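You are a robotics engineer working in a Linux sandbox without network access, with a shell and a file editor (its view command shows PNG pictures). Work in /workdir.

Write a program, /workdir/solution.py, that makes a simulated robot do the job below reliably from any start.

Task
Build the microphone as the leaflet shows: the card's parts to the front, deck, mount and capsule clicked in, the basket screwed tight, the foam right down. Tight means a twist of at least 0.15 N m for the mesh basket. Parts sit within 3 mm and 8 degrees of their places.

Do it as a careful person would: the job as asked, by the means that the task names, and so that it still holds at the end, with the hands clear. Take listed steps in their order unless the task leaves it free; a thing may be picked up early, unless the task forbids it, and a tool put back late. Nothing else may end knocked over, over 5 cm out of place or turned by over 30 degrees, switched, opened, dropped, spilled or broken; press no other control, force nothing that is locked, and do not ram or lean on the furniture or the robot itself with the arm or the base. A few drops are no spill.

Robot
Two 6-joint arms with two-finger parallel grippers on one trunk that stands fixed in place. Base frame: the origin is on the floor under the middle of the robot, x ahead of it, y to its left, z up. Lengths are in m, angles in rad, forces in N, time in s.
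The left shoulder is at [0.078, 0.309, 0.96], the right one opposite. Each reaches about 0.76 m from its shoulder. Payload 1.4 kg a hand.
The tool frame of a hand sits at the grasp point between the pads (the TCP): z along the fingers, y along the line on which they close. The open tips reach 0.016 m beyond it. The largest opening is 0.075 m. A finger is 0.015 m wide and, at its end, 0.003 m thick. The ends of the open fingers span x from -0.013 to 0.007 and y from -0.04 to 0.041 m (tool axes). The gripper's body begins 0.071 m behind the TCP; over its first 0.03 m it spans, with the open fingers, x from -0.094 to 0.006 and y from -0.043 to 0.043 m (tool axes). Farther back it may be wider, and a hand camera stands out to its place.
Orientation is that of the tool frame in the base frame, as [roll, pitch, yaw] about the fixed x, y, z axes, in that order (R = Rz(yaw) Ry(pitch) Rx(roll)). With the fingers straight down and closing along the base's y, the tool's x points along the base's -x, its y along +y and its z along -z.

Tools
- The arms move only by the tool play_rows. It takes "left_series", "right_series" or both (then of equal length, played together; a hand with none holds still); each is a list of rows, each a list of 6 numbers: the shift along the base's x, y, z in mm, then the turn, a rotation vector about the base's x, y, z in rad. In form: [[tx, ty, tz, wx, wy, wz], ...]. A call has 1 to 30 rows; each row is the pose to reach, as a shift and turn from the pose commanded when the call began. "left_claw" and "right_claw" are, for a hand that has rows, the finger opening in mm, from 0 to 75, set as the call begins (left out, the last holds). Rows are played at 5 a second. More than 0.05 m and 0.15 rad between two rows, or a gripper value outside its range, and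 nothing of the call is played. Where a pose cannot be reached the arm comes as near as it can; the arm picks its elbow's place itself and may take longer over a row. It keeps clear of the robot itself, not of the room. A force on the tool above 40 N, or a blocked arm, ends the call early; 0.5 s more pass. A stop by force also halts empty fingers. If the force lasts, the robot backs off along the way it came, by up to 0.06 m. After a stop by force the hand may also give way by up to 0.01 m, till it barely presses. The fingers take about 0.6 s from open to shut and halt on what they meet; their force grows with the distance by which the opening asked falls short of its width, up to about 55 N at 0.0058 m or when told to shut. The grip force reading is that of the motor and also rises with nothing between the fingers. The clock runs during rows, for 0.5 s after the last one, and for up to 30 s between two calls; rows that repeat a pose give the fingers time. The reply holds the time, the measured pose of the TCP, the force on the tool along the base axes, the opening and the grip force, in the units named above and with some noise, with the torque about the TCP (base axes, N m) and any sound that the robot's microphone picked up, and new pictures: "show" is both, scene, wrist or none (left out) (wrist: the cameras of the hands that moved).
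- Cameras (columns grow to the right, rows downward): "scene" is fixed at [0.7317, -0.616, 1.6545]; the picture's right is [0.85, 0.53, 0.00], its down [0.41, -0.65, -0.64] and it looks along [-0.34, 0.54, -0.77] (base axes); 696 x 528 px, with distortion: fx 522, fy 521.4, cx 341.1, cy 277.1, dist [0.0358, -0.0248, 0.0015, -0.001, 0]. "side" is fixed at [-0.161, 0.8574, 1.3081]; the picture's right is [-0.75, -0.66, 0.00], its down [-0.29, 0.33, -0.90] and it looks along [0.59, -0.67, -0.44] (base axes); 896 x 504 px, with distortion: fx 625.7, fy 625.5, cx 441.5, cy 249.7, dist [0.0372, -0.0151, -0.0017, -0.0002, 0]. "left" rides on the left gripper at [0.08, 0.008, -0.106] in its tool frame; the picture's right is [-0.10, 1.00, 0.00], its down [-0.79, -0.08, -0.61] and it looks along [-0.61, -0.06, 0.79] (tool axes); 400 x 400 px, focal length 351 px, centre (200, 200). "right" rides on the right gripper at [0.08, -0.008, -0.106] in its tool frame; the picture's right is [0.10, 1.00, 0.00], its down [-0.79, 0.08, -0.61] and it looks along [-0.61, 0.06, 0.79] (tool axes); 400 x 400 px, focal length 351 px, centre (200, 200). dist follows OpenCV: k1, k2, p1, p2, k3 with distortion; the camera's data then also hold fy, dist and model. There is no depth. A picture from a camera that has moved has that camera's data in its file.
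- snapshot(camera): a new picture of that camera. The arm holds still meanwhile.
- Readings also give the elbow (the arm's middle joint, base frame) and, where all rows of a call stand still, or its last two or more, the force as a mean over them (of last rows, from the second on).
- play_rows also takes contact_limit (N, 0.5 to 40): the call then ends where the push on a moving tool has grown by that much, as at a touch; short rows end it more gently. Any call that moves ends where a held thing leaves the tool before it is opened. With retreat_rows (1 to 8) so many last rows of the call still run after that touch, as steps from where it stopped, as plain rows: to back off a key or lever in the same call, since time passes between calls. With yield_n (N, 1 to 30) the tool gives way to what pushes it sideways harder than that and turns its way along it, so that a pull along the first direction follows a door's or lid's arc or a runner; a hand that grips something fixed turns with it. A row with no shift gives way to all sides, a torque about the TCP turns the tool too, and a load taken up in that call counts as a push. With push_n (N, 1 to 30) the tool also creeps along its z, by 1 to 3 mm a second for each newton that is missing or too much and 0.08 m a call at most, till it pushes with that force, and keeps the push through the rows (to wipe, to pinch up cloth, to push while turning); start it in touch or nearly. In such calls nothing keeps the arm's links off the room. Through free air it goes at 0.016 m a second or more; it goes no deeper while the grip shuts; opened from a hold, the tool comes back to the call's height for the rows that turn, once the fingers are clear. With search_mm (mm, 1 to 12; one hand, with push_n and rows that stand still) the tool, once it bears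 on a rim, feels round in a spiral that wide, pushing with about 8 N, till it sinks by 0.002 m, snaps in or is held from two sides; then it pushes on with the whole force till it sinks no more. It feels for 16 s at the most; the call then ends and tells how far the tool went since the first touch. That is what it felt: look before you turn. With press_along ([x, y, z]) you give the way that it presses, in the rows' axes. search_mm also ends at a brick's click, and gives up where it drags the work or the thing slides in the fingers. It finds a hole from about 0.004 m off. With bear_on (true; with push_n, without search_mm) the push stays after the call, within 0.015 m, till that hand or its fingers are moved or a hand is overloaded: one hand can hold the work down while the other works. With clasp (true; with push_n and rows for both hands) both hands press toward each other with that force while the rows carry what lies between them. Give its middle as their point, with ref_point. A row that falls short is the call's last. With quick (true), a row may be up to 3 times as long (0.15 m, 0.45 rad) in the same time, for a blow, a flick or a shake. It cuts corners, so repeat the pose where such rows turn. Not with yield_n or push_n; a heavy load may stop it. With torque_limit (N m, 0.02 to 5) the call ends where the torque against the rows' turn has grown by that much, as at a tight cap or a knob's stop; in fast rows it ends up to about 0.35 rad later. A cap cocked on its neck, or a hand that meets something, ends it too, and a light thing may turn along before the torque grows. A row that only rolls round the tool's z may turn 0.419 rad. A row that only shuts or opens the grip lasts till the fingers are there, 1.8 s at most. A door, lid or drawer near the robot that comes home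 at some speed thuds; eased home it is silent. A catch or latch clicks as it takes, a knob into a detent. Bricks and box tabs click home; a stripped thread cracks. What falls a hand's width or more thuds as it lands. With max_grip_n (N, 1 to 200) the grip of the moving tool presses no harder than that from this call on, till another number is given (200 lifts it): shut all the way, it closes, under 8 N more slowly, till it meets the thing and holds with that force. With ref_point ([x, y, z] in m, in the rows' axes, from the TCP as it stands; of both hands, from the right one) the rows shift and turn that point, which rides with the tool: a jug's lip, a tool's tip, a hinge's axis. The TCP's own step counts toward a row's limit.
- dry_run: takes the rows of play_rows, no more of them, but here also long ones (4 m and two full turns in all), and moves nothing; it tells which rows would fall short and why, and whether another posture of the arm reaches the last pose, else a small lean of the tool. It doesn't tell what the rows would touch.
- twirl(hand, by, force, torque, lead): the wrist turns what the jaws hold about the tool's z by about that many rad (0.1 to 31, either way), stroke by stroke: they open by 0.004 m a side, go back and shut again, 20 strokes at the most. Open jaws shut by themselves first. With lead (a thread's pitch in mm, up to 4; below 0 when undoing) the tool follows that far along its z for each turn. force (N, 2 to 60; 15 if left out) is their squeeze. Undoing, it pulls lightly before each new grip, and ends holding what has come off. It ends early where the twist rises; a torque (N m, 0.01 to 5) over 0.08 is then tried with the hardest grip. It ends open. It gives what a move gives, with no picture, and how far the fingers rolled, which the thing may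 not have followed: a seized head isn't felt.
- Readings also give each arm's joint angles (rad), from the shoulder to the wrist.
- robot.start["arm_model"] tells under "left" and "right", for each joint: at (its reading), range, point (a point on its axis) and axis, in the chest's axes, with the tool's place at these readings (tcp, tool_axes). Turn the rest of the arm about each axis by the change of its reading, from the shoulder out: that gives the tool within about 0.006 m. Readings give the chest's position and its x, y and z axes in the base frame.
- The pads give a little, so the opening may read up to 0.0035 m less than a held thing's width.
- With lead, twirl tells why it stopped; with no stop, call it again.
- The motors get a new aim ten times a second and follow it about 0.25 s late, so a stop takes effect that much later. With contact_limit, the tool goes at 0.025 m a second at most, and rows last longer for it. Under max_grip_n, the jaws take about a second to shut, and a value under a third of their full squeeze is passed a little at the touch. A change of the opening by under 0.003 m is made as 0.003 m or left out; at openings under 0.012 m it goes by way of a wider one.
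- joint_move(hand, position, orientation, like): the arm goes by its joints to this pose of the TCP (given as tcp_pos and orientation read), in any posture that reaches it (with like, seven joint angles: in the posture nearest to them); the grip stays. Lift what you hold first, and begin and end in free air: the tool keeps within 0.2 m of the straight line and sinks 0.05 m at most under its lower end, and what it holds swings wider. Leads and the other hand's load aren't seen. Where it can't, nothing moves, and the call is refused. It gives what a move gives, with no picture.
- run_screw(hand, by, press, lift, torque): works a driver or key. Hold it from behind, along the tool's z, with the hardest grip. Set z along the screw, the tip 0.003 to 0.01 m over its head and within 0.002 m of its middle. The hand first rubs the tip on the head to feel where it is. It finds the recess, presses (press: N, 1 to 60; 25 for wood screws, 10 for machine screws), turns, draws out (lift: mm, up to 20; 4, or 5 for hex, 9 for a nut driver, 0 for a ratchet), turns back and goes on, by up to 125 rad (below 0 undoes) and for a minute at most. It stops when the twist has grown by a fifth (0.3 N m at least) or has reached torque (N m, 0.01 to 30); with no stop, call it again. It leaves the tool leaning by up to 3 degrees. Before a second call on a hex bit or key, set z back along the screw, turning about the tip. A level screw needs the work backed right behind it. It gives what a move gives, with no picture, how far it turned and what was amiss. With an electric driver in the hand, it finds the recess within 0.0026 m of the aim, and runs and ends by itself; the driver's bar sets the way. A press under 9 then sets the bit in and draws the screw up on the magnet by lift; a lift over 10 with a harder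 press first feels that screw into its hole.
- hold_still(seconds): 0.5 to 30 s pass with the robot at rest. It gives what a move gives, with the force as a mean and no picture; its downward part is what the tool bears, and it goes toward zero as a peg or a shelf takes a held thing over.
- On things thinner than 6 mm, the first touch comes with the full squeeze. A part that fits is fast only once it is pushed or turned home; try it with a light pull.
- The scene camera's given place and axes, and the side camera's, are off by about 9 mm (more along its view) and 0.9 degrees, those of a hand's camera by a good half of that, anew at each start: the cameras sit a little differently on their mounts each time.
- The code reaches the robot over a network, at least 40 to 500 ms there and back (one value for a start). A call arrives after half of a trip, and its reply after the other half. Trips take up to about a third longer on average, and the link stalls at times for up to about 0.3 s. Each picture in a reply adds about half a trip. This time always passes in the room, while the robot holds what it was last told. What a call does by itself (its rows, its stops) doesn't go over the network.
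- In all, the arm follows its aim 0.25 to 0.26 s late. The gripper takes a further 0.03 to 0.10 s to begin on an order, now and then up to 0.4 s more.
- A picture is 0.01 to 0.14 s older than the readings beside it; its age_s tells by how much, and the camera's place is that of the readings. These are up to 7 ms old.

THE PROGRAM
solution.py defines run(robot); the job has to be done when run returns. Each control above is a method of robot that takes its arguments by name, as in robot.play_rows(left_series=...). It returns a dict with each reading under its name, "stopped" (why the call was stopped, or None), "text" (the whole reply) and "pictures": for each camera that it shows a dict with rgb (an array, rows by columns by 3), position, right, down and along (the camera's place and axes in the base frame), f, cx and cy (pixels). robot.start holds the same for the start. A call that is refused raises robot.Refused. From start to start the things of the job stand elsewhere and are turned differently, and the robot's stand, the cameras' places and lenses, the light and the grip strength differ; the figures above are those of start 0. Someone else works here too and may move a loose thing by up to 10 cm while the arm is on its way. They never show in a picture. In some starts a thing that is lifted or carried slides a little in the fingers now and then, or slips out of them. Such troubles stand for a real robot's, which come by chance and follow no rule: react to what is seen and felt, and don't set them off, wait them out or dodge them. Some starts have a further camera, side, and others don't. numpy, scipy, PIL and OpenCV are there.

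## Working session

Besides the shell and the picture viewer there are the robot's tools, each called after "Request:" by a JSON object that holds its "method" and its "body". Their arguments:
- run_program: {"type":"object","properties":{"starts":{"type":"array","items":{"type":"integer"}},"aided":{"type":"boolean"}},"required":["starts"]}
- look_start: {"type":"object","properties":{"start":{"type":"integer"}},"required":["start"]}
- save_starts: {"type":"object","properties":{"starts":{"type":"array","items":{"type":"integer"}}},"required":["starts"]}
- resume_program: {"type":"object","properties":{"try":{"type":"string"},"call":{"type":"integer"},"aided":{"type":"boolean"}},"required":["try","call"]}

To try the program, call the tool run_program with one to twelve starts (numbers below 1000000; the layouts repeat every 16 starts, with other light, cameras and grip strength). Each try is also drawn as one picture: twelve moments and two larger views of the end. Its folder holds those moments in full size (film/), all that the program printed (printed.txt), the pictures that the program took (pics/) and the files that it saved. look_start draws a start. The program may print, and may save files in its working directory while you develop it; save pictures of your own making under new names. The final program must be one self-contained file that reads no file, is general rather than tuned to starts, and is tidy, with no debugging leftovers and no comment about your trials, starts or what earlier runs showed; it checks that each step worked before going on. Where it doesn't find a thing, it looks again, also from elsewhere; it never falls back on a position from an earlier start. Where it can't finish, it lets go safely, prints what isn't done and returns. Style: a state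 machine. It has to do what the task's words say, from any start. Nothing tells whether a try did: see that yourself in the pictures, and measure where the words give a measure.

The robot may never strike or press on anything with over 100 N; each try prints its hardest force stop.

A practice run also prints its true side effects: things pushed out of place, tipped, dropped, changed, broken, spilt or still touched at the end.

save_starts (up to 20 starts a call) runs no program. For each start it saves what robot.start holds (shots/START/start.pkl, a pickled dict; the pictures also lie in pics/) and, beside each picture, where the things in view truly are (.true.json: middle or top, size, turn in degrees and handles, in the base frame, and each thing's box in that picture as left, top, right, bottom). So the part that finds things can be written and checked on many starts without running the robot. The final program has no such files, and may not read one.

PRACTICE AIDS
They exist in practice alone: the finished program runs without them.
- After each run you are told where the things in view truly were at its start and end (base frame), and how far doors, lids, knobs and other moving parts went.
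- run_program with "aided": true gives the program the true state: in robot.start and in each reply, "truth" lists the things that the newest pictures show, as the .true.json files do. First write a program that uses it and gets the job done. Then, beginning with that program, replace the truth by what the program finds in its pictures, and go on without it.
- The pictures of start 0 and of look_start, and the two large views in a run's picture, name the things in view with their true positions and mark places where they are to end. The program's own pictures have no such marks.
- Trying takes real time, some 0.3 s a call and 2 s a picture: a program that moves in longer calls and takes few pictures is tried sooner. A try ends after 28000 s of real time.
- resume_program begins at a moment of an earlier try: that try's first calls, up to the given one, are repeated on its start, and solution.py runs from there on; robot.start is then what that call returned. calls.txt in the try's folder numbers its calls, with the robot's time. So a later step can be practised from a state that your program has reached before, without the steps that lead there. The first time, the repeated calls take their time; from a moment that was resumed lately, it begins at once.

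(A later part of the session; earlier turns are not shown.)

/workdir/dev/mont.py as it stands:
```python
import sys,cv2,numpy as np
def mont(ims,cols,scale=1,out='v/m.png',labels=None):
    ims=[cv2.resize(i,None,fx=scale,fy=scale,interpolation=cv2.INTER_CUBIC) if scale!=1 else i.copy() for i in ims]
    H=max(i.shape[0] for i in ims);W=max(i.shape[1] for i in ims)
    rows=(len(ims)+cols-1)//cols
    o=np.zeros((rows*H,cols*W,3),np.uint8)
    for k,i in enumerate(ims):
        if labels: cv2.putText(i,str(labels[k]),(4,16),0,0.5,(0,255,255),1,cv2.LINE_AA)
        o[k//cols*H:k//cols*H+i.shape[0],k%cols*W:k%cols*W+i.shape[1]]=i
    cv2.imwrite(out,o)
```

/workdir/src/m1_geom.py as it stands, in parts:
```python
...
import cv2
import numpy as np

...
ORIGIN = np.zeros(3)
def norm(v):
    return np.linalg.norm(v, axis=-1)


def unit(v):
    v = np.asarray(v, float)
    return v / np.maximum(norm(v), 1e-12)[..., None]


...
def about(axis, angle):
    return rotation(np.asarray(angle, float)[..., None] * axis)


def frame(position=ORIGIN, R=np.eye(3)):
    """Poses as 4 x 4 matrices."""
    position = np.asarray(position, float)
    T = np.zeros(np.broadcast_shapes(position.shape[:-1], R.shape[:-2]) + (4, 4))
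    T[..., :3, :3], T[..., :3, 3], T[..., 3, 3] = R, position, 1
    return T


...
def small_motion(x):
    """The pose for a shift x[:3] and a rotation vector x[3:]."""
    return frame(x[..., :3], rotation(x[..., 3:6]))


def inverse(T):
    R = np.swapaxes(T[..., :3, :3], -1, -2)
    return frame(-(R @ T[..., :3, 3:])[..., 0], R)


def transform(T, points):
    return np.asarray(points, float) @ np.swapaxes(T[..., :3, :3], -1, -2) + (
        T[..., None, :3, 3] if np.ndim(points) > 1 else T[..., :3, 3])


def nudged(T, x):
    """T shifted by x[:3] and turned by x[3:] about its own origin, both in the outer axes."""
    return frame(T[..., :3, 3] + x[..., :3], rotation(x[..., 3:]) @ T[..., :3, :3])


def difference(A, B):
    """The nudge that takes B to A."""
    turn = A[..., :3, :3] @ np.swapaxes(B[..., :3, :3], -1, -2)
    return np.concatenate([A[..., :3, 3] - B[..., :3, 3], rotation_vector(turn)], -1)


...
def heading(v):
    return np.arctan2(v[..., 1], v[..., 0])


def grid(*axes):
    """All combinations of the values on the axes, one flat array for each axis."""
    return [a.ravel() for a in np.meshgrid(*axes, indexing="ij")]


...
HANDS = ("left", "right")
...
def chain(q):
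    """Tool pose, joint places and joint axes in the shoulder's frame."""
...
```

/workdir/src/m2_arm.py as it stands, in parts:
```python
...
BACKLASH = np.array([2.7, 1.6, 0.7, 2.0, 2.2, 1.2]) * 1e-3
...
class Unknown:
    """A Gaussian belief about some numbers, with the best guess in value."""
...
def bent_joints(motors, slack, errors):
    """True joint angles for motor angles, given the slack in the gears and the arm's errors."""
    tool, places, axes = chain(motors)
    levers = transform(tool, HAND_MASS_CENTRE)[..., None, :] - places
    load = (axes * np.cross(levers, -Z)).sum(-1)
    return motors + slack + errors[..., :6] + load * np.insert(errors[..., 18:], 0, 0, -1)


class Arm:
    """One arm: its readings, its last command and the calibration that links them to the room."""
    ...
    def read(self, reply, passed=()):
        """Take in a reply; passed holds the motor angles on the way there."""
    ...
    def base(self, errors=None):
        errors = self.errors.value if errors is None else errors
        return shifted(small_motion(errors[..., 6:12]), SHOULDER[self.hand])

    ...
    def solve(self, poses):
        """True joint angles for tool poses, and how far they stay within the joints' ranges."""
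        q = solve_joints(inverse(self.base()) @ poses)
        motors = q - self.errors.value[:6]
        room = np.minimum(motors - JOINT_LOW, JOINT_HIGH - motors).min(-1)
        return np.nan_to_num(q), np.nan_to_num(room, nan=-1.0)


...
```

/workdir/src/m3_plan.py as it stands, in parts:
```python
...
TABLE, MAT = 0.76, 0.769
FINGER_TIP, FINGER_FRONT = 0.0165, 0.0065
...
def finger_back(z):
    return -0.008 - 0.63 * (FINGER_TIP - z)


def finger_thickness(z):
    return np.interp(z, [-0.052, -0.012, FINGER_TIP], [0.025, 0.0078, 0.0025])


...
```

```bash
cd /workdir && cat > dev/off.py <<'E'
"""Offline helpers: load the modules and logged runs."""
import glob,pickle,sys,time,os
for _f in sorted(glob.glob('/workdir/src/m*.py')): exec(compile(open(_f).read(),_f,'exec'))
sys.path.insert(0,'/workdir/dev')
from mont import mont
np.set_printoptions(precision=1,suppress=True,linewidth=190)
SURVEYS=[f'009_start{i}' for i in range(8)]+[f'010_start{i}' for i in range(24,32)]
def load(run): return pickle.load(open(f'/workdir/runs/{run}/log.pkl','rb'))
def truth(r):
    t=r.get('truth') or [];t=t['things'] if isinstance(t,dict) else t
    return {x['name']:x for x in t}
def alltruth(d):
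    T=truth(d['start'])
    for l in d['log']: T.update(truth(l['reply']))
    return T
E
cat > dev/t5.py <<'E'
exec(open('dev/off.py').read())
for run in SURVEYS:
    d=load(run);T=alltruth(d);b=T['microphone kit board']['centre'];out={h:[] for h in HANDS}
    for l in d['log']:
        if l['tag']:
            (h,p),=l['reply']['pictures'].items();C=frame(p['position'],np.array([p[k] for k in('right','down','along')]).T)
            x,y=grid(np.linspace(-.06,.06,20),np.linspace(-.24,.24,60));P=transform(inverse(C),np.c_[x+b[0],y+b[1],0*x+MAT]);uv=P[:,:2]/P[:,2:]*351+200
            ok=(uv>3).all(1)&(uv[:,0]<396)&(uv[:,1]<150)
            if ok.sum()>100:
                c=p['rgb'][uv[ok,1].astype(int),uv[ok,0].astype(int)].astype(float);c=c[c[:,2]>.65*c[:,0]]
                if len(c)>50: out[h].append(np.median(c,0))
    print(run[4:],*[f"{h[0]} {np.median(o,0)} L{np.array(o)[:,1].astype(int)}" for h,o in out.items()])
E
python3 dev/t5.py
```

```text
start0 l [121.5  95.   96.5] L[ 93  89  97  97  90 105] r [122.  95.  97.] L[ 95 102  94]
start1 l [124.   96.5  96.5] L[107  94  90  99] r [92. 71. 70.] L[70 71 71]
start2 l [163.  135.5 147. ] L[137 115 106 134 146 139] r [96. 73. 75.] L[70 73 78]
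start3 l [116.5  98.5 107. ] L[ 90  96 113  84 103 101] r [94.5 76.5 77. ] L[76 69 80 77]
start4 l [114.   92.8  97.5] L[100  89  84  96] r [106.8  82.5  77. ] L[84 76 89 81]
start5 l [106.5  92.5 101.2] L[106  80  93  67  98  92] r [85.5 68.8 65. ] L[64 92 59 73]
start6 l [95.  81.  85.8] L[95 54 82 82 79 80] r [65.  53.  52.5] L[46 54 52 58]
start7 l [104.   90.8  98.8] L[ 84  97  73 111 101  83] r [88. 74. 77.] L[55 74 87]
start24 l [100.  81.  82.] L[81 81 68 77 85] r [119.  95.  99.] L[ 69  96  71  95 102]
start25 l [119.5  94.   99. ] L[ 97 103 100  91  88  83] r [107.  86.  88.] L[ 80  86 105]
start26 l [137.  103.5 112. ] L[105  98 102 104 106 103] r [125.   96.5 102.5] L[ 95 120  79  98]
start27 l [102.5  84.5  82.8] L[98 82 87 76 79 90] r [112.  83.  77.] L[86 83 82]
start28 l [122.  102.5 103.8] L[107  99 102 104 103 101] r [110.   89.5  85.5] L[78 89 90 93]
start29 l [141.  110.  119.8] L[123  96  68 108 112 116] r [92. 69. 70.] L[65 69 69]
start30 l [103.  87.  88.] L[74 90 87 63 95] r [102.  82.  81.] L[80 71 89 85 82]
start31 l [133.2 109.  121.5] L[118  86 109 109 113 107] r [115.5  91.   97.5] L[94 97 88 88]
```

```bash
cd /workdir && sed -i 's/^import numpy as np$/import numpy as np\nfrom scipy.spatial import ConvexHull/' src/m1_geom.py && cat > src/m4_shapes.py <<'E'


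# ----------------------------------------------------------------------------- shapes

# Colours as log(red/green), log(blue/green), log(brightness) and local contrast, taken against
# the mat's colour: their middle and their spread.
COLOURS = {
    "any": None,
    "mat": ((0, 0, 0, 0.03), (0.07, 0.06, 0.35, 0.06)),
    "wood": ((0.1, -0.35, 0.6, 0.2), (0.12, 0.15, 0.45, 0.25)),
    "table": ((0.33, -0.3, 0, 0.04), (0.13, 0.12, 0.4, 0.08)),
    "finger": ((-0.05, -0.05, -0.7, 0.04), (0.12, 0.1, 0.5, 0.12)),
    "black": ((0, -0.05, -0.6, 0.08), (0.15, 0.12, 0.5, 0.15)),
    "green": ((-0.7, -0.45, -0.3, 0.1), (0.3, 0.2, 0.5, 0.15)),
    "blue": ((-0.45, 0.55, -0.1, 0.06), (0.2, 0.2, 0.5, 0.12)),
    "orange": ((0.6, -0.85, 0.1, 0.15), (0.2, 0.35, 0.5, 0.2)),
    "red": ((1.0, -0.1, 0, 0.06), (0.3, 0.15, 0.5, 0.15)),
    "brass": ((0.2, -0.8, -0.2, 0.25), (0.25, 0.45, 0.7, 0.25)),
    "steel": ((0.15, -0.2, 0, 0.25), (0.25, 0.25, 0.8, 0.25)),
    "mesh": ((0.05, -0.15, -0.5, 0.4), (0.2, 0.2, 0.7, 0.2)),
    "white": ((0, -0.15, 0.5, 0.2), (0.12, 0.15, 0.5, 0.2)),
    "yellow": ((0.05, -1.0, 0.3, 0.25), (0.15, 0.4, 0.5, 0.2)),
}
MATERIALS = list(COLOURS)


class Solid:
    """A convex solid, kept as its planes and as points along its edges."""

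    def __init__(self, material, corners, spacing=0.0015):
        corners = np.unique(np.round(corners, 7), axis=0)
        hull = ConvexHull(corners)
        self.material = MATERIALS.index(material)
        self.corners = corners
        self.centre = (corners.min(0) + corners.max(0)) / 2
        self.radius = norm(corners - self.centre).max()
        self.planes = hull.equations[np.unique(np.round(hull.equations * [1, 1, 1, 30], 3), True, axis=0)[1]]
        face, side = np.nonzero(hull.neighbors > np.arange(len(hull.neighbors))[:, None])
        normals = np.stack([hull.equations[face, :3], hull.equations[hull.neighbors[face, side], :3]], 1)
        a, b = (corners[hull.simplices[face, (side + k) % 3]] for k in (1, 2))
        counts = np.ceil(norm(b - a) / spacing).astype(int) * (norm(normals[:, 0] - normals[:, 1]) > 0.01)
        edge = np.repeat(np.arange(len(a)), counts)
        share = (np.arange(len(edge)) - (np.cumsum(counts) - counts)[edge] + 0.5) / counts[edge]
        self.points = a[edge] + (b - a)[edge] * share[:, None]
        self.tangents, self.normals = unit(b - a)[edge], normals[edge]
        self.sharp = (self.normals[:, 0] * self.normals[:, 1]).sum(1) < 0.85

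    def outline(self, eye):
        """Points and directions of the edges that show from the eye."""
        facing = (self.normals * (eye - self.points)[:, None]).sum(2) > 0
        shown = (facing[:, 0] != facing[:, 1]) | (facing[:, 0] & self.sharp)
        return self.points[shown], self.tangents[shown]

    def hit(self, eye, rays):
        """How far along each ray the solid begins, and its normal there."""
        rate = rays @ self.planes[:, :3].T
        reach = -(self.planes[:, :3] @ eye + self.planes[:, 3]) / np.where(np.abs(rate) < 1e-9, 1e-9, rate)
        entering = np.where(rate < 0, reach, -np.inf)
        enter, leave = entering.max(1), np.where(rate < 0, np.inf, reach).min(1)
        return np.where((enter < leave) & (enter > 0), enter, np.inf), self.planes[entering.argmax(1), :3]


def cuboid(material, x, y, z, spacing=0.0015):
    """A box between the given limits in mm; a single number stands for its negative and itself."""
    limits = [(-a, a) if np.isscalar(a) else a for a in (x, y, z)]
    return Solid(material, np.array(list(itertools.product(*limits))) / 1e3, spacing)


def lathed(material, profile, pose=np.eye(4), sides=40):
    """The solid that a profile of (radius, height) in mm sweeps about the z axis of a pose."""
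    angle = np.arange(sides) * 2 * np.pi / sides
    rings = [np.c_[r * np.cos(angle), r * np.sin(angle), np.full(sides, z)] for r, z in profile]
    return Solid(material, transform(pose, np.vstack(rings) / 1e3))


def drum(material, radius, low, high, pose=np.eye(4), sides=40):
    return lathed(material, [(radius, low), (radius, high)], pose, sides)


def finger_shape(side):
    """One finger with its pad in the plane y = 0."""
    def section(z):
        thickness = finger_thickness(z)
        return [(FINGER_FRONT - 0.001, 0, z), (FINGER_FRONT - 0.001, side * thickness, z),
                (finger_back(z), 0, z), (finger_back(z), side * min(thickness, 0.003), z)]
    return [Solid("finger", section(a) + section(b)) for a, b in ((FINGER_TIP, -0.012), (-0.012, -0.052))]


FINGERS = {side: finger_shape(side) for side in (-1, 1)}
MAT_HALF = np.array([0.094, 0.274])
MAT_GRID = np.array([0.047, 0.04893])
BOARD = [cuboid("mat", 94, 274, (-1, 0), 0.006), cuboid("wood", 100, 280, (-9, -0.05), 0.3)]
E
cat > src/m5_vision.py <<'E'


# ----------------------------------------------------------------------------- pictures

LOWEST_ROW = 316
WOBBLE = np.r_[[0.0006] * 3, [0.002] * 3]


class Placed:
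    """Something whose pose follows from unknowns; shape lists its solids."""

    def __init__(self, place, unknowns=(), shape=(), name=""):
        self.place, self.unknowns, self.shape, self.name = place, list(unknowns), list(shape), name

    def pose(self):
        return self.place(*(u.value for u in self.unknowns))

    def linearised(self, columns, size):
        """The pose, and its twist about the room's origin for each standardised unknown in columns."""
        pose, twists = self.pose(), np.zeros((6, size))
        for k, unknown in enumerate(self.unknowns):
            if unknown in columns:
                values = [u.value for u in self.unknowns]
                values[k] = unknown.value + unknown.root.T * 1e-3
                change = difference(self.place(*values), pose) * 1e3
                change[:, :3] += np.cross(pose[:3, 3], change[:, 3:])
                twists[:, columns[unknown]] += change.T
        return pose, twists


def fixed(pose, shape, name=""):
    return Placed(lambda: pose, (), shape, name)


def loose(pose, shape, spread, name="", pivot=ORIGIN):
    """A thing near a pose, free to shift and to turn about its pivot by the spreads, in the room's axes."""
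    middle = pose @ frame(pivot)
    return Placed(lambda x: nudged(middle, x) @ frame(-pivot), [Unknown(np.maximum(spread, 1e-6))], shape, name)


class Stance(Placed):
    """Where a hand was when a reply came."""

    def __init__(self, arm):
        motors, slack = arm.motors, arm.slack

        def place(errors, wobble):
            return arm.base(errors) @ chain(bent_joints(motors, slack, errors))[0] @ small_motion(wobble)

        super().__init__(place, [arm.errors, Unknown(WOBBLE)])
        self.arm, self.opening = arm, arm.opening

    def carrying(self, local, unknowns=(), shape=(), name=""):
        """Something that rides on this hand; local gives its pose in the tool frame."""
        count = len(self.unknowns)
        return Placed(lambda *v: self.place(*v[:count]) @ local(*v[count:]), [*self.unknowns, *unknowns], shape, name)

    def fingers(self):
        return [self.carrying(lambda s=side: frame(Y * s * self.opening / 2), (), FINGERS[side], "finger")
                for side in FINGERS]


class View:
    """A hand camera's picture."""

    def __init__(self, stance, picture, tint):
        self.stance, self.focal = stance, picture["f"]
        self.centre = np.array([picture["cx"], picture["cy"]]) - 0.5
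        self.camera = stance.carrying(stance.arm.camera_seat, [stance.arm.errors])
        self.rgb = picture["rgb"]
        self.balance(tint)

    def balance(self, tint):
        """Take colours against the mat's tint, and brightness against the picture's own."""
        rgb = self.rgb.astype(np.float32)
        self.image = cv2.GaussianBlur(rgb / np.float32(tint * np.median(rgb[:250, :, 1])), (0, 0), 0.55)
        soft = cv2.GaussianBlur(self.image, (0, 0), 0.6) + np.float32(0.06)
        light = np.log(soft.mean(2))
        contrast = np.sqrt(cv2.blur((light - cv2.blur(light, (7, 7))) ** 2, (5, 5)))
        self.colours = np.dstack([np.log(soft[..., 0] / soft[..., 1]), np.log(soft[..., 2] / soft[..., 1]),
                                  light, contrast])
        self._misfits = {}

    def misfit(self, material):
        """How many spreads, squared, each pixel's hue lies from a material's."""
        if material not in self._misfits:
            middle, spread = np.float32(COLOURS[MATERIALS[material]])[:, :3]
            self._misfits[material] = (((self.colours[..., :3] - middle) / spread) ** 2).sum(2)
        return self._misfits[material]

    def likeness(self, materials, pixels):
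        """How well the pixels in each row suit that row's material, from 0 to 1."""
        result = np.ones(pixels.shape[:-1], np.float32)
        for material in set(materials) - {0}:
            rows = materials == material
            result[rows] = 1 / (1 + (read_pixels(self.misfit(material), pixels[rows]) / 7) ** 2)
        return result

    def project(self, local):
        return local[..., :2] / np.maximum(local[..., 2:], 1e-3) * self.focal + self.centre

    def rays(self, pixels):
        return np.concatenate([(pixels - self.centre) / self.focal, np.ones(pixels.shape[:-1] + (1,))], -1)

    def shows(self, pixels, border=3):
        return (pixels > border).all(-1) & (pixels[..., 0] < 399 - border) & (pixels[..., 1] < LOWEST_ROW)


def read_pixels(image, pixels):
    pixels = pixels.astype(np.float32)
    return cv2.remap(image, pixels[..., 0], pixels[..., 1], cv2.INTER_LINEAR, borderMode=cv2.BORDER_REPLICATE)


def cast(rays, scene):
    """Depth, thing number, material and normal at which rays from the camera first meet a scene of (shape, pose)."""
    depth, thing = np.full(len(rays), np.inf), np.full(len(rays), -1)
    material, normal = np.zeros(len(rays), int), np.zeros((len(rays), 3))
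    directions = unit(rays)
    for number, (shape, pose) in enumerate(scene):
        eye = inverse(pose)[:3, 3]
        for solid in shape:
            centre = transform(pose, solid.centre)
            near = np.nonzero(centre @ centre - np.maximum(directions @ centre, 0) ** 2 <= solid.radius ** 2)[0]
            if len(near):
                reach, normals = solid.hit(eye, rays[near] @ pose[:3, :3])
                first = reach < depth[near]
                near = near[first]
                depth[near], thing[near], material[near] = reach[first], number, solid.material
                normal[near] = normals[first] @ pose[:3, :3].T
    return depth, thing, material, normal


class Traces:
    """Points of one thing in one view, each with the places across its edge where the picture has a like edge."""

    def __init__(self, view, thing, points, across, places, weights):
        self.view, self.thing = view, thing
        self.points, self.across, self.places, self.weights = points, across, places, weights

    def errors(self, local):
        return (self.view.project(local) * self.across).sum(1)[:, None] - self.places

    def support(self, local, width):
        return self.weights * np.exp(-0.5 * (self.errors(local) / width) ** 2)


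def strongest_peaks(profiles, offsets, weights, count):
    """Offsets and weights of the weightiest local maxima in each row of profiles."""
    before, middle, after = profiles[:, :-2], profiles[:, 1:-1], profiles[:, 2:]
    weights = weights[:, 1:-1] * ((middle > before) & (middle >= after))
    places = offsets[1:-1] + (offsets[1] - offsets[0]) / 2 * (before - after) / np.minimum(before + after - 2 * middle, -1e-9)
    best = np.argsort(-weights, 1)[:, :count]
    return np.take_along_axis(places, best, 1), np.take_along_axis(weights, best, 1)


def image_directions(view, local, tangents):
    pixels = view.project(local)
    along = unit(view.project(local + tangents * 1e-4) - pixels)
    return pixels, along, along[:, ::-1] * [-1, 1]


def trace_edges(view, thing, scene, number, reach):
    """Match the visible edges of the scene's thing with this number, up to reach pixels away."""
    shape, pose = scene[number]
    eye = inverse(pose)[:3, 3]
    points, tangents = map(np.vstack, zip(*(solid.outline(eye) for solid in shape[:1 if shape is BOARD else None])))
    local = transform(pose, points)
    pixels, along, across = image_directions(view, local, tangents @ pose[:3, :3].T)
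    keep = np.nonzero(view.shows(pixels) & (local[:, 2] > 0.03))[0]
    if len(keep) < 3:
        return None
    keep = keep[cast(view.rays(pixels[keep]), scene)[0] > local[keep, 2] - 0.0004]
    cells = np.c_[np.round(pixels[keep] / 3), np.round(heading(along[keep]) % np.pi)]
    keep = keep[np.unique(cells, True, axis=0)[1]]
    one, two = (cast(view.rays(pixels[keep] + across[keep] * s), scene) for s in (-1.2, 1.2))
    plain = (one[1] == two[1]) & (one[2] == two[2])
    worth = np.where(plain, 0.4 * (norm(one[3] - two[3]) > 0.5), 1.0) * ((one[1] == number) | (two[1] == number))
    if shape is BOARD:
        worth *= (one[1] == number) & (two[1] == number)
    keep, sides, worth = keep[worth > 0], (one[2][worth > 0], two[2][worth > 0]), worth[worth > 0]
    if len(keep) < 3:
        return None
    pixels, along, across = pixels[keep], along[keep], across[keep]
    step = 0.5 if reach < 10 else 1.0
    offsets = np.arange(-reach, reach + 0.1, step)
    line = pixels[:, None] + across[:, None] * offsets[:, None]

    def strip(shift):
        return sum(read_pixels(view.image, line + (across * shift + along * t)[:, None]) for t in (-1.5, 0, 1.5)) / 3

    low, high = strip(-0.6), strip(0.6)
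    change = norm(high - low)
    strength = change / (norm(high + low) / 2 + 0.5)
    weights = strength ** 2 / (strength ** 2 + 0.05 ** 2) * view.shows(line, 1) * worth[:, None]
    for side, shift in zip(sides, (-2, 2)):
        weights = weights * (0.05 + 0.95 * view.likeness(side, line + across[:, None] * shift))
    places, weights = strongest_peaks(change, offsets, weights, 4)
    return Traces(view, thing, points[keep], across, places + (pixels * across).sum(1)[:, None], weights)


def trace_grid(view, board, scene, number, reach):
    """Match the faint lines that are printed on the mat."""
    lengthwise = [(i * MAT_GRID[0], y, 0, 0, 1, 0) for i in (-1, 0, 1) for y in (np.arange(-10, 10) + 0.5) * MAT_GRID[1] / 2]
    crosswise = [(x, j * MAT_GRID[1], 0, 1, 0, 0) for j in range(-5, 6) for x in (np.arange(-4, 4) + 0.5) * MAT_GRID[0] / 2]
    points, tangents = np.hsplit(np.array(lengthwise + crosswise), 2)
    pose = scene[number][1]
    local = transform(pose, points)
    pixels, along, across = image_directions(view, local, tangents @ pose[:3, :3].T)
    keep = view.shows(pixels, 12) & (local[:, 2] > 0.03) & (local[:, 2] < 0.45)
    keep[keep] = cast(view.rays(pixels[keep]), scene)[1] == number
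    if keep.sum() < 3:
        return None
    pixels, along, across = pixels[keep], along[keep], across[keep]
    offsets = np.arange(-reach - 3, reach + 3.1, 0.5)
    line = pixels[:, None] + across[:, None] * offsets[:, None]
    light = np.array([read_pixels(view.image, line + along[:, None] * t).mean(2) for t in range(-8, 9)])
    even = (light.max((0, 2)) < 1.35 * light.min((0, 2))) & (view.likeness(np.ones(len(line), int), line).min(1) > 0.4)
    profile = np.log(light.mean(0) + 1e-3)
    ridge = profile[:, 4:-4] - np.maximum(profile[:, :-8], profile[:, 8:])
    weights = np.clip(ridge / 0.02, 0, 1) ** 2 * even[:, None]
    places, weights = strongest_peaks(profile[:, 4:-4], offsets[4:-4], weights, 2)
    return Traces(view, board, points[keep], across, places + (pixels * across).sum(1)[:, None], weights)


def scene_in(view, things):
    to_camera = inverse(view.camera.pose())
    return [(thing.shape, to_camera @ thing.pose()) for thing in things]


class Fit:
    """Adjusts unknowns until the edges of things lie on the edges in the pictures.

    sights lists (view, things to match, things that only hide); stages lists how far to look, in pixels.
    """

    def __init__(self, sights, unknowns, stages):
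        self.unknowns = list(dict.fromkeys(unknowns))
        ends = np.cumsum([len(u.mean) for u in self.unknowns])
        self.columns = {u: slice(end - len(u.mean), end) for u, end in zip(self.unknowns, ends)}
        self.z = np.concatenate([np.linalg.solve(u.root, u.value - u.mean) for u in self.unknowns])
        for reach in stages:
            self.traces = []
            for view, matched, hiding in sights:
                scene = scene_in(view, [*matched, *hiding])
                for number, thing in enumerate(matched):
                    self.traces.append(trace_edges(view, thing, scene, number, reach))
                    if thing.shape is BOARD and reach < 7:
                        self.traces.append(trace_grid(view, thing, scene, number, reach))
            self.traces = [t for t in self.traces if t is not None]
            for width in np.maximum(reach * np.array([0.5, 0.35, 0.25, 0.2]), 0.6):
                self._improve(width)

    def _improve(self, width):
        size = len(self.z)
        self.information, pull, linear = np.eye(size), self.z.copy(), {}
        for trace in self.traces:
            for item in (trace.view.camera, trace.thing):
                if item not in linear:
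                    linear[item] = item.linearised(self.columns, size)
            (camera, camera_twists), (pose, twists) = linear[trace.view.camera], linear[trace.thing]
            points = transform(pose, trace.points)
            local = transform(inverse(camera), points)
            support = trace.support(local, width)
            total = support.sum(1) + 1e-9
            error = (support * trace.errors(local)).sum(1) / total
            weight = total / (total + 0.15) / (3 * width ** 2)
            weight /= 1 + weight.sum() * width ** 2 / 60
            slope = np.c_[trace.across, -(trace.across * local[:, :2]).sum(1) / local[:, 2]]
            slope = slope * (trace.view.focal / local[:, 2:]) @ camera[:3, :3].T
            rows = np.c_[slope, np.cross(points, slope)] @ (twists - camera_twists)
            self.information += rows.T @ (rows * weight[:, None])
            pull += rows.T @ (weight * error)
        self.z -= np.linalg.solve(self.information, pull)
        for unknown, columns in self.columns.items():
            unknown.value = unknown.mean + unknown.root @ self.z[columns]

    def agreement(self, thing, view=None):
        """The share of a thing's edge points that found their edge, and their number."""
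        found = [t.support(transform(inverse(t.view.camera.pose()) @ thing.pose(), t.points), 1.0).max(1) > 0.12
                 for t in self.traces if t.thing is thing and view in (None, t.view)]
        found = np.concatenate(found + [np.zeros(0)])
        return found.sum() / max(len(found), 1), len(found)

    def learn(self, *unknowns):
        """Let the result be the new belief about these unknowns."""
        covariance = np.linalg.inv(self.information)
        for unknown in unknowns:
            columns = self.columns[unknown]
            unknown.mean = unknown.value.copy()
            unknown.root = unknown.root @ np.linalg.cholesky(covariance[columns, columns])


def find_board(views):
    """A rough pose of the mat, from the ground that has its colour."""
    xs, ys = np.arange(0.15, 0.8, 0.005), np.arange(-0.7, 0.6, 0.005)
    x, y = grid(xs, ys)
    votes = np.zeros(len(x))
    for view in views:
        local = transform(inverse(view.camera.pose()), np.c_[x, y, np.full(len(x), MAT)])
        pixels = view.project(local)
        seen = np.nonzero(view.shows(pixels) & (local[:, 2] > 0.05) & (local[:, 2] < 0.8))[0]
        seen = seen[cast(view.rays(pixels[seen]), scene_in(view, view.stance.fingers()))[1] < 0]
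        mat, table = (view.likeness(np.full(len(seen), MATERIALS.index(name)), pixels[seen, None])[:, 0]
                      for name in ("mat", "table"))
        votes[seen] += mat - 2 * table - 0.2
    votes = np.float32(votes.reshape(len(xs), len(ys)))
    best = []
    for yaw in np.radians(np.arange(-12, 13, 2)):
        a, b = grid(np.arange(-36, 37) * 0.005, np.arange(-64, 65) * 0.005)
        inside = (np.abs(np.c_[a, b] @ about(Z, yaw)[:2, :2]) < MAT_HALF).all(1)
        score = cv2.filter2D(votes, -1, np.float32(inside.reshape(73, 129)), borderType=cv2.BORDER_CONSTANT)
        best.append((score.max(), yaw, score.argmax()))
    score, yaw, k = max(best)
    return frame((x[k], y[k], MAT), about(Z, yaw)), score
E
cat >> dev/off.py <<'E'
TINT=np.array([1.24,1,1.03])
def replay(d,tags=None):
    """Arms and the views of a logged run."""
    arms={h:Arm(h,d['start']) for h in HANDS};views=[]
    for i,l in enumerate(d['log']):
        r=l['reply']
        if not r.get('pictures') or (tags and l['tag'] not in tags): continue
        st={}
        for h,a in arms.items():
            a.read(r)
            a.slack=l['arms'][h]['slack'] if 'arms' in l else BACKLASH*np.clip((a.motors-l['qc'][h])/.003,-1,1)
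            st[h]=Stance(a)
        for h,p in r['pictures'].items():
            v=View(st[h],p,TINT);v.tag=l['tag'];v.index=i;v.truth=truth(r);v.stances=st;views.append(v)
    return arms,views
def draw(view,things,hiding=(),scale=2,box=None,gamma=.7,colour=(0,255,0)):
    im=cv2.resize((255*(view.rgb[...,::-1]/255.)**gamma).astype(np.uint8),None,fx=scale,fy=scale,interpolation=cv2.INTER_CUBIC)
    sc=scene_in(view,[*things,*hiding])
    for n,t in enumerate(things):
        for tr in (trace_edges(view,t,sc,n,2.5),trace_grid(view,t,sc,n,2.5) if t.shape is BOARD else None):
            if tr is None: continue
            loc=transform(sc[n][1],tr.points);ok=tr.support(loc,1.).max(1)>.12
            for p,o in zip(view.project(loc),ok): cv2.circle(im,tuple(np.round(((p+.5)*scale-.5)*4).astype(int)),3,colour if o else (255,0,255),-1,cv2.LINE_AA,2)
    if box is not None:
        c,half=box;im=cv2.copyMakeBorder(im,*[400*scale]*4,cv2.BORDER_CONSTANT);u,v=(np.clip(np.round(c),-200,600).astype(int)+400)*scale;im=im[v-half*scale:v+half*scale,u-half*scale:u+half*scale]
    return cv2.rotate(im,cv2.ROTATE_180)
def calibrate(arms,views,b0=None,stages=(45,25,12,6,3,2.5)):
    if b0 is None: b0,score=find_board(views)
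    board=loose(b0,BOARD,[.03,.03,0,0,0,.05],'board')
    for v in views: v.fing=v.stance.fingers()
    U=[a.errors for a in arms.values()]+[v.stance.unknowns[1] for v in views]+board.unknowns
    fit=Fit([(v,[board,*v.fing],[]) for v in views],U,stages)
    return board,fit
E
cat > dev/t6.py <<'E'
exec(open('dev/off.py').read())
for run in SURVEYS[:int(sys.argv[1])]:
    d=load(run);T=alltruth(d);b=T['microphone kit board'];arms,views=replay(d);t=time.time()
    b0,sc=find_board(views[:2]);b1,_=find_board(views)
    board,fit=calibrate(arms,views)
    f=lambda P:np.r_[(P[:2,3]-b['centre'][:2])*1e3,np.degrees(heading(P[:3,0]))-b['yaw']-90]
    print(run[4:],f(b0),int(sc),f(b1),f(board.pose()),'agree',[int(10*fit.agreement(board,v)[0]) for v in views],'fing %.2f'%np.mean([fit.agreement(f)[0] for v in views for f in v.fing]),'|z|%.1f'%norm(fit.z),'%.1fs'%(time.time()-t))
mont([draw(v,[board,*v.fing],scale=1) for v in views[:12:2]],3,1,'v/a.png')
E
python3 dev/t6.py 16
```

```text
start0 [-364. -539.   10.] 0 [-354. -489.   10.] [-351.3 -489.     9.1] agree [0, 1, 0, 0, 0, 0, 0, 0, 0, 0, 0, 0] fing 0.63 |z|4.4 4.0s
start1 [ 247. -683.    0.] 15 [ 262. -683.    4.] [ 252.6 -691.2    5.1] agree [0, 3, 0, 0, 0, 0, 0, 0, 0, 0, 3, 0] fing 0.57 |z|3.6 3.9s
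start2 [ -4. -38.   0.] 186 [1. 2. 0.] [-7.3  3.6  0.2] agree [7, 7, 9, 9, 10, 10, 7, 10, 8, 8, 7, 9] fing 0.62 |z|6.3 3.4s
start3 [-252. -396.    5.] 8 [-252. -486.    9.] [-233.6 -471.3    9.7] agree [0, 2, 0, 0, 0, 0, 0, 0, 0, 0, 0, 0] fing 0.65 |z|2.1 3.5s
start4 [-242. -235.    4.] 0 [-252. -515.   12.] [-232.1 -511.1   11.6] agree [0, 0, 0, 0, 0, 0, 0, 0, 0, 0, 1, 0] fing 0.57 |z|2.2 3.2s
start5 [-334. -572.   10.] 0 [-324. -667.   12.] [-301.6 -659.6   11.3] agree [0, 1, 0, 0, 0, 0, 0, 0, 0, 0, 0, 0] fing 0.49 |z|4.0 3.7s
start6 [ 341. -628.   -5.] 151 [ 341. -608.   -3.] [ 369.4 -603.1   -4.2] agree [0, 2, 0, 6, 0, 0, 4, 0, 0, 0, 0, 0] fing 0.65 |z|6.0 5.1s
start7 [ 282. -665.   -8.] 0 [-353. -365.    2.] [-341.6 -362.7    2.9] agree [0, 0, 0, 0, 0, 0, 0, 0, 0, 0, 0, 0] fing 0.64 |z|2.2 5.1s
start24 [335. 745.   0.] 0 [-300. -515.   10.] [-267.1 -507.9    8.5] agree [0, 1, 0, 0, 0, 0, 0, 0, 0, 0, 0, 1] fing 0.58 |z|4.9 4.3s
start25 [ 320. -597.   -1.] 2 [-310. -582.    9.] [-310. -582.    9.] agree [0, 0, 0, 0, 0, 0, 0, 0, 0, 0, 0, 0] fing 0.62 |z|3.1 3.9s
start26 [ 204. -637.  -11.] 0 [-361. -407.    9.] [-340.8 -403.4    8.7] agree [0, 0, 0, 0, 0, 0, 0, 0, 0, 0, 0, 0] fing 0.57 |z|3.5 3.9s
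start27 [ 315. -600.   12.] 215 [ 320. -610.   -4.] [ 356.3 -644.    -3.6] agree [0, 5, 0, 0, 0, 0, 0, 0, 0, 0, 0, 0] fing 0.57 |z|5.9 4.1s
start28 [261. 711.  -8.] 0 [-349. -464.    4.] [-333.3 -464.7    2.8] agree [0, 0, 0, 0, 0, 0, 0, 0, 0, 0, 0, 0] fing 0.62 |z|4.1 4.0s
start29 [366. 549.   6.] 0 [-269. -606.    0.] [-273.4 -615.6    0.1] agree [0, 0, 0, 0, 0, 0, 0, 10, 0, 0, 0, 0] fing 0.41 |z|4.0 4.0s
start30 [338. 696.  13.] 0 [-257. -469.    5.] [-249.2 -468.1    5.6] agree [0, 0, 0, 0, 0, 0, 0, 0, 0, 0, 0, 0] fing 0.69 |z|3.0 3.8s
start31 [-290. -690.   11.] 0 [-290. -675.    7.] [-290. -675.    7.] agree [0, 0, 0, 0, 0, 0, 0, 0, 0, 0, 0, 0] fing 0.57 |z|2.2 3.9s
```

```bash
cd /workdir && cat > dev/t7.py <<'E'
exec(open('dev/off.py').read())
np.set_printoptions(precision=2)
A={'mat':[],'table':[]}
for run in SURVEYS:
    d=load(run);T=alltruth(d);b=T['microphone kit board']['centre'];arms,views=replay(d)
    for v in views:
        for name,(x,y) in(('mat',grid(np.linspace(-.06,.06,20),np.r_[np.linspace(-.24,-.17,10),np.linspace(.07,.24,20)])),('table',grid(np.linspace(-.06,.06,20),np.linspace(-.42,-.33,20)))):
            loc=transform(inverse(v.camera.pose()),np.c_[x+b[0],y+b[1],0*x+MAT]);uv=v.project(loc);ok=v.shows(uv)&(uv[:,1]<150)&(loc[:,2]>0)
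            if ok.sum()>100: A[name].append(np.median(read_pixels(v.colours,uv[ok,None])[:,0],0))
for k,a in A.items(): print(k,len(a),np.percentile(a,[2,16,50,84,98],axis=0))
E
python3 dev/t7.py
```

```text
mat 111 [[-0.07 -0.17 -0.12  0.  ]
 [-0.04 -0.07  0.09  0.01]
 [ 0.01  0.01  0.2   0.01]
 [ 0.06  0.05  0.36  0.02]
 [ 0.1   0.07  0.48  0.04]]
table 44 [[ 0.32 -0.41  0.21  0.01]
 [ 0.37 -0.37  0.24  0.01]
 [ 0.42 -0.33  0.35  0.01]
 [ 0.47 -0.28  0.4   0.01]
 [ 0.63 -0.22  0.47  0.02]]
```

```bash
cd /workdir && python3 - <<'E'
s=open('src/m5_vision.py').read()
s=s.replace("votes[seen] += mat - 2 * table - 0.2","votes[seen] += 1.0 * (mat > 0.6) - (table > 0.6) - 0.1")
open('src/m5_vision.py','w').write(s)
s=open('src/m4_shapes.py').read()
s=s.replace('"mat": ((0, 0, 0, 0.03), (0.07, 0.06, 0.35, 0.06))','"mat": ((0, 0, 0.15, 0.02), (0.07, 0.07, 0.3, 0.04))').replace('"table": ((0.33, -0.3, 0, 0.04), (0.13, 0.12, 0.4, 0.08))','"table": ((0.42, -0.33, 0.3, 0.02), (0.1, 0.09, 0.35, 0.05))')
open('src/m4_shapes.py','w').write(s)
E
python3 dev/t6.py 16
```

```text
start0 [ 21. -29.   2.] 2847 [11. -4.  0.] [-6.2  1.2  0.3] agree [7, 6, 8, 8, 8, 6, 7, 7, 6, 6, 6, 6] fing 0.59 |z|6.7 3.2s
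start1 [ -8. -38.   4.] 2530 [-8. -3. -2.] [0.5 7.7 0.7] agree [7, 8, 8, 7, 7, 7, 7, 10, 8, 8, 9, 8] fing 0.53 |z|6.1 3.1s
start2 [ -9. -38.  -2.] 3242 [ 1.  2. -2.] [-7.3  3.1  0.1] agree [7, 7, 9, 9, 10, 10, 7, 10, 8, 8, 7, 9] fing 0.61 |z|6.3 3.5s
start3 [ 3. 19. -9.] 2630 [23. -1. -1.] [  3.9 -12.6  -1.1] agree [8, 3, 4, 6, 4, 5, 5, 8, 7, 7, 7, 8] fing 0.61 |z|7.4 4.2s
start4 [-22. -40.   0.] 1398 [-27.  20.   0.] [19.8  1.6 -0.2] agree [10, 8, 9, 10, 8, 9, 7, 7, 8, 8, 8, 10] fing 0.53 |z|6.5 3.3s
start5 [-14.   8.   4.] 2339 [-9. -2. -2.] [ 8.9 -0.6 -0.2] agree [8, 9, 9, 9, 9, 9, 10, 8, 9, 8, 9, 10] fing 0.46 |z|7.2 3.5s
start6 [ 11. -38.   1.] 2957 [11. -3. -3.] [-9.   4.3  0. ] agree [7, 8, 8, 9, 9, 8, 8, 10, 9, 8, 8, 9] fing 0.59 |z|7.5 3.1s
start7 [-8. 10.  2.] 2599 [ -8. -10.   2.] [-6.2  9.3  1. ] agree [7, 6, 9, 8, 9, 10, 7, 8, 7, 7, 9, 8] fing 0.61 |z|6.1 2.9s
start24 [ 0. 20. -2.] 2700 [5. 0. 0.] [-2.4 -8.5 -0.8] agree [8, 8, 9, 8, 7, 8, 10, 8, 9, 7, 10, 9] fing 0.57 |z|6.6 3.1s
start25 [ -5. -77.   1.] 3049 [ -5. -32.   1.] [0.9 1.2 0.4] agree [8, 8, 9, 9, 10, 8, 10, 8, 7, 8, 9, 8] fing 0.60 |z|6.2 3.3s
start26 [-21. -22.   5.] 2450 [-11.  -7.   1.] [10.3  7.8  0.9] agree [7, 7, 8, 8, 7, 9, 9, 7, 7, 7, 7, 7] fing 0.56 |z|6.3 2.9s
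start27 [ -5. -30.   0.] 2589 [-5. -5.  0.] [-2.3  7.7  0.8] agree [4, 7, 8, 8, 7, 7, 8, 7, 6, 7, 4, 8] fing 0.54 |z|7.6 3.7s
start28 [  1. -29.   0.] 2633 [-9.  1. -4.] [13.4  6.4  1.1] agree [7, 8, 8, 8, 8, 8, 7, 7, 8, 7, 7, 7] fing 0.60 |z|7.6 3.1s
start29 [-19.   9.   4.] 2510 [-19.   4.   2.] [8.1 1.8 0.5] agree [8, 7, 8, 8, 9, 8, 7, 8, 8, 7, 7, 8] fing 0.44 |z|6.6 3.1s
start30 [ 3. 11.  3.] 2242 [ 8. -4. -1.] [-5.8 -1.7  0.3] agree [7, 8, 9, 10, 8, 10, 8, 9, 8, 7, 9, 7] fing 0.67 |z|5.6 3.6s
start31 [15. 35. -7.] 3163 [5. 5. 1.] [  1.3 -10.4  -0.7] agree [6, 8, 8, 8, 10, 7, 8, 9, 8, 7, 7, 6] fing 0.54 |z|6.1 3.1s
```

View /workdir/v/a.png

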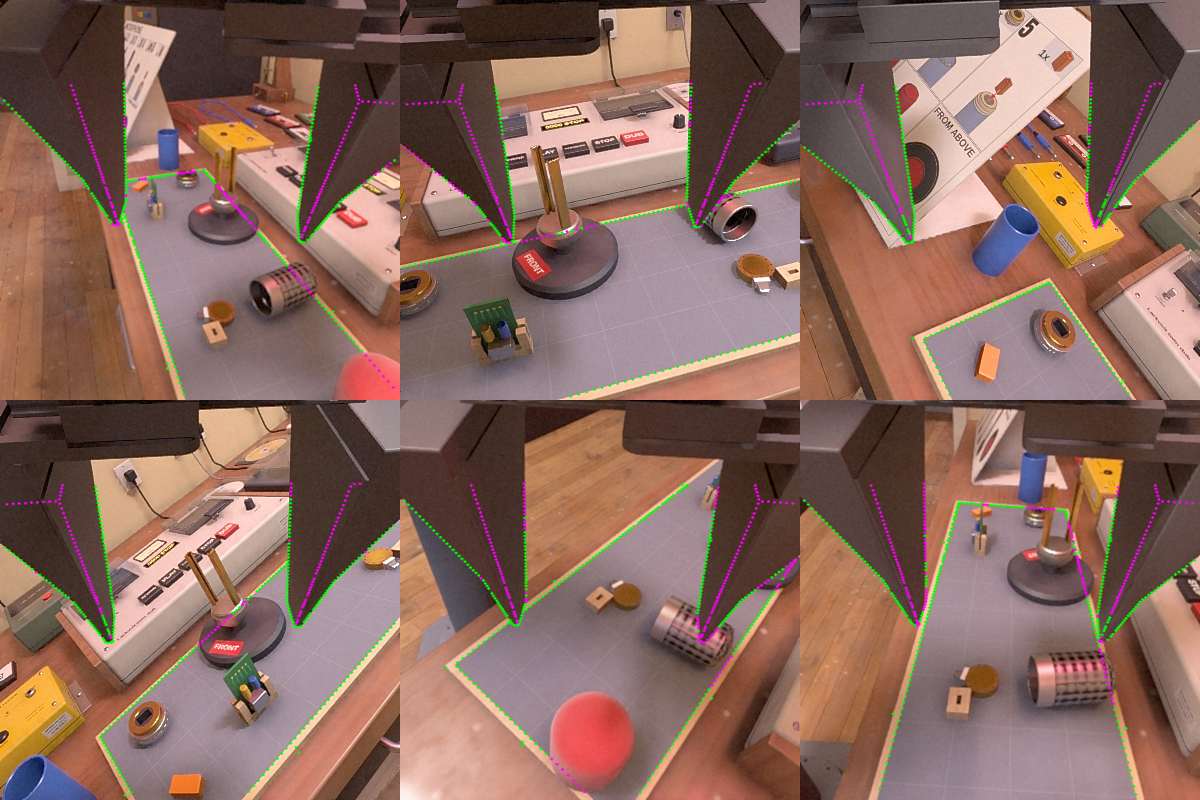

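```bash
cd /workdir && python3 - <<'E'
s=open('src/m5_vision.py').read()
s=s.replace("place, list(unknowns), list(shape), name","place, list(unknowns), shape, name")
old=s[s.index("    def _improve(self, width):"):s.index("    def agreement(")]
new='''    def equations(self, width):
        """For each trace: its points' weights and errors, and how the errors change with the points and the unknowns."""
        linear = {}
        for trace in self.traces:
            for item in (trace.view.camera, trace.thing):
                if item not in linear:
                    linear[item] = item.linearised(self.columns, len(self.z))
            (camera, camera_twists), (pose, twists) = linear[trace.view.camera], linear[trace.thing]
            points = transform(pose, trace.points)
            local = transform(inverse(camera), points)
            support = trace.support(local, width)
            total = support.sum(1) + 1e-9
            error = (support * trace.errors(local)).sum(1) / total
            weight = total / (total + 0.15) / (3 * width ** 2)
            weight /= 1 + weight.sum() * width ** 2 / 60
            slope = np.c_[trace.across, -(trace.across * local[:, :2]).sum(1) / local[:, 2]]
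            slope = slope * (trace.view.focal / local[:, 2:]) @ camera[:3, :3].T
            yield weight, error, slope, np.c_[slope, np.cross(points, slope)] @ (twists - camera_twists)

    def _improve(self, width):
        self.information, pull = np.eye(len(self.z)), self.z.copy()
        for weight, error, _, rows in self.equations(width):
            self.information += rows.T @ (rows * weight[:, None])
            pull += rows.T @ (weight * error)
        self.z -= np.linalg.solve(self.information, pull)
        for unknown, columns in self.columns.items():
            unknown.value = unknown.mean + unknown.root @ self.z[columns]

'''
s=s.replace(old,new)
open('src/m5_vision.py','w').write(s)
E
cat >> dev/off.py <<'E'
from scipy.spatial import cKDTree
def shape_system(fit,make,params,width=.7,delta=.03):
    """Information and pull for shape parameters (mm), with the poses eliminated. make(params)->{thing name: shape}."""
    keys=list(params);base=make(params);trees=[]
    feat=lambda P,T:np.c_[P,np.abs(T)*.003]
    for k in keys:
        sh=make({**params,k:params[k]+delta});t={}
        for n,s in sh.items():
            P=np.vstack([x.points for x in s]);T=np.vstack([x.tangents for x in s]);P0=np.vstack([x.points for x in base[n]]);T0=np.vstack([x.tangents for x in base[n]])
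            j=cKDTree(feat(P,T)).query(feat(P0,T0))[1];D=P[j]-P0;D-=T0*(D*T0).sum(1)[:,None];D/=delta;D[norm(D)>.004]=0
            t[n]=D
        trees.append(t)
    tree={n:cKDTree(np.vstack([x.points for x in s])) for n,s in base.items()}
    m=len(keys);n=len(fit.z);H=np.zeros((n+m,n+m));H[:n,:n]=np.eye(n);g=np.r_[fit.z,np.zeros(m)]
    for tr,(w,e,slope,rows) in zip(fit.traces,fit.equations(width)):
        S=np.zeros((len(w),m));key=getattr(tr.thing,'key',tr.thing.name)
        if key in base:
            dd,j=tree[key].query(tr.points);sl=slope@tr.thing.pose()[:3,:3]
            S=np.array([(t[key][j]*sl).sum(1)*(dd<1e-6) for t in trees]).T
        A=np.c_[rows,S];H+=A.T@(A*w[:,None]);g+=A.T@(w*e)
    K=np.linalg.solve(H[:n,:n],H[:n,n:]).T
    return H[n:,n:]-K@H[:n,n:],g[n:]-K@g[:n]
E
cat > dev/t8.py <<'E'
exec(open('dev/off.py').read())
np.set_printoptions(precision=2)
P=dict(front=5.5,tip=16.5,tipback=-8,back50=-50,t0=2.5,zk=-12,tk=7.8,t52=25,y0=0,y52=0,hx=94,hy=274)
def make(p):
    def fs(side):
        def sec(z,t):
            xb=np.interp(z,[-70,p['tip']],[p['tipback']+(p['back50']-p['tipback'])*(p['tip']+70)/(p['tip']+50),p['tipback']]);y=p['y0']+(p['y52']-p['y0'])*(p['tip']-z)/(p['tip']+52)
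            return [(p['front'],0,z),(p['front'],side*t,z),(xb,side*y,z),(xb,side*(y+2),z)]
        t64=p['tk']+(p['t52']-p['tk'])*(p['zk']+64)/(p['zk']+52)
        return [Solid('finger',np.array(sec(p['tip'],p['t0'])+sec(p['zk'],p['tk']))/1e3),Solid('finger',np.array(sec(p['zk'],p['tk'])+sec(-64,t64))/1e3)]
    return {-1:fs(-1),1:fs(1),'board':[cuboid("mat",p['hx'],p['hy'],(-1,0),.006),BOARD[1]]}
D=[]
for run in SURVEYS:
    d=load(run);arms,views=replay(d);board,fit=calibrate(arms,views);D.append((arms,views,board,fit))
    for v in views: v.fing[0].key,v.fing[1].key=-1,1
for it in range(3):
    sh=make(P);H=np.eye(len(P))/4;g=0;BOARD[0]=sh['board'][0];fits=[]
    for arms,views,board,fit in D:
        for v in views:
            for f in v.fing: f.shape=sh[f.key]
        fit=Fit([(v,[board,*v.fing],[]) for v in views],fit.unknowns,(3,2.5));h,gg=shape_system(fit,make,P);H=H+h;g=g+gg;fits.append(fit)
    x=np.linalg.solve(H,-g);P={k:round(float(v+dx),2) for (k,v),dx in zip(P.items(),x)};print(P,np.sqrt(np.diag(np.linalg.inv(H))))
E=np.array([a.errors.value for arms,*_ in D for a in arms.values()])*1e3
np.set_printoptions(precision=1)
for k,h in enumerate(HANDS): print(h,'mean',E[k::2].mean(0),'\n  std',E[k::2].std(0))
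print('wobble',np.array([v.stance.unknowns[1].value for _,views,*_ in D for v in views]).std(0)*1e3)
print('grid found',[int(sum((t.weights.max(1)>.3).sum() for t in f.traces if t.weights.shape[1]==2)) for f in fits])
E
python3 dev/t8.py
```

```text
{'front': 6.71, 'tip': 15.87, 'tipback': -6.43, 'back50': -55.27, 't0': 2.53, 'zk': -10.83, 'tk': 7.39, 't52': 24.68, 'y0': -0.07, 'y52': 1.03, 'hx': 93.61, 'hy': 273.89} [0.16 0.15 0.21 0.46 0.03 0.17 0.03 0.07 0.03 0.1  0.05 0.07]
{'front': 6.89, 'tip': 15.47, 'tipback': -5.85, 'back50': -57.72, 't0': 2.59, 'zk': -10.54, 'tk': 7.17, 't52': 24.46, 'y0': -0.16, 'y52': 1.46, 'hx': 93.59, 'hy': 273.88} [0.16 0.14 0.2  0.49 0.03 0.16 0.03 0.07 0.03 0.1  0.05 0.07]
{'front': 6.86, 'tip': 15.44, 'tipback': -5.69, 'back50': -58.6, 't0': 2.57, 'zk': -10.3, 'tk': 7.08, 't52': 24.41, 'y0': -0.21, 'y52': 1.57, 'hx': 93.59, 'hy': 273.88} [0.16 0.13 0.2  0.5  0.03 0.15 0.03 0.06 0.03 0.11 0.05 0.07]
left mean [  1.8  -0.3   1.3  15.8  -4.8  -0.6   1.3   0.1   0.2   1.   -6.3   0.   -2.4  -1.4   1.2  -1.   -0.2   2.4  22.9  -2.5 120.2 142.8 149.4] 
  std [15.4  7.5  7.7 39.9 28.  30.1  5.   2.1  2.   3.3  8.4  0.2  4.   2.2  5.1  5.8  7.   4.3 10.7  2.2 29.9  8.7  1.2]
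right mean [  4.2  -4.5   1.4  -8.5   8.6  -6.6  -1.4  -0.2   0.7   1.3  -9.6   0.    0.8  -2.   -1.1  -0.2  -0.5   0.2  32.9  -2.3 123.2 160.2 150. ] 
  std [15.9  4.8  9.  44.8 17.9 42.5  5.2  1.8  2.3  3.2  3.8  0.2  3.   2.9  8.1  8.5  6.1  4.6  8.3  3.8 34.5 10.5  0.6]
wobble [0.3 0.3 0.2 1.  0.9 0.8]
grid found [282, 208, 314, 204, 222, 268, 242, 242, 338, 335, 333, 277, 332, 320, 272, 322]
```

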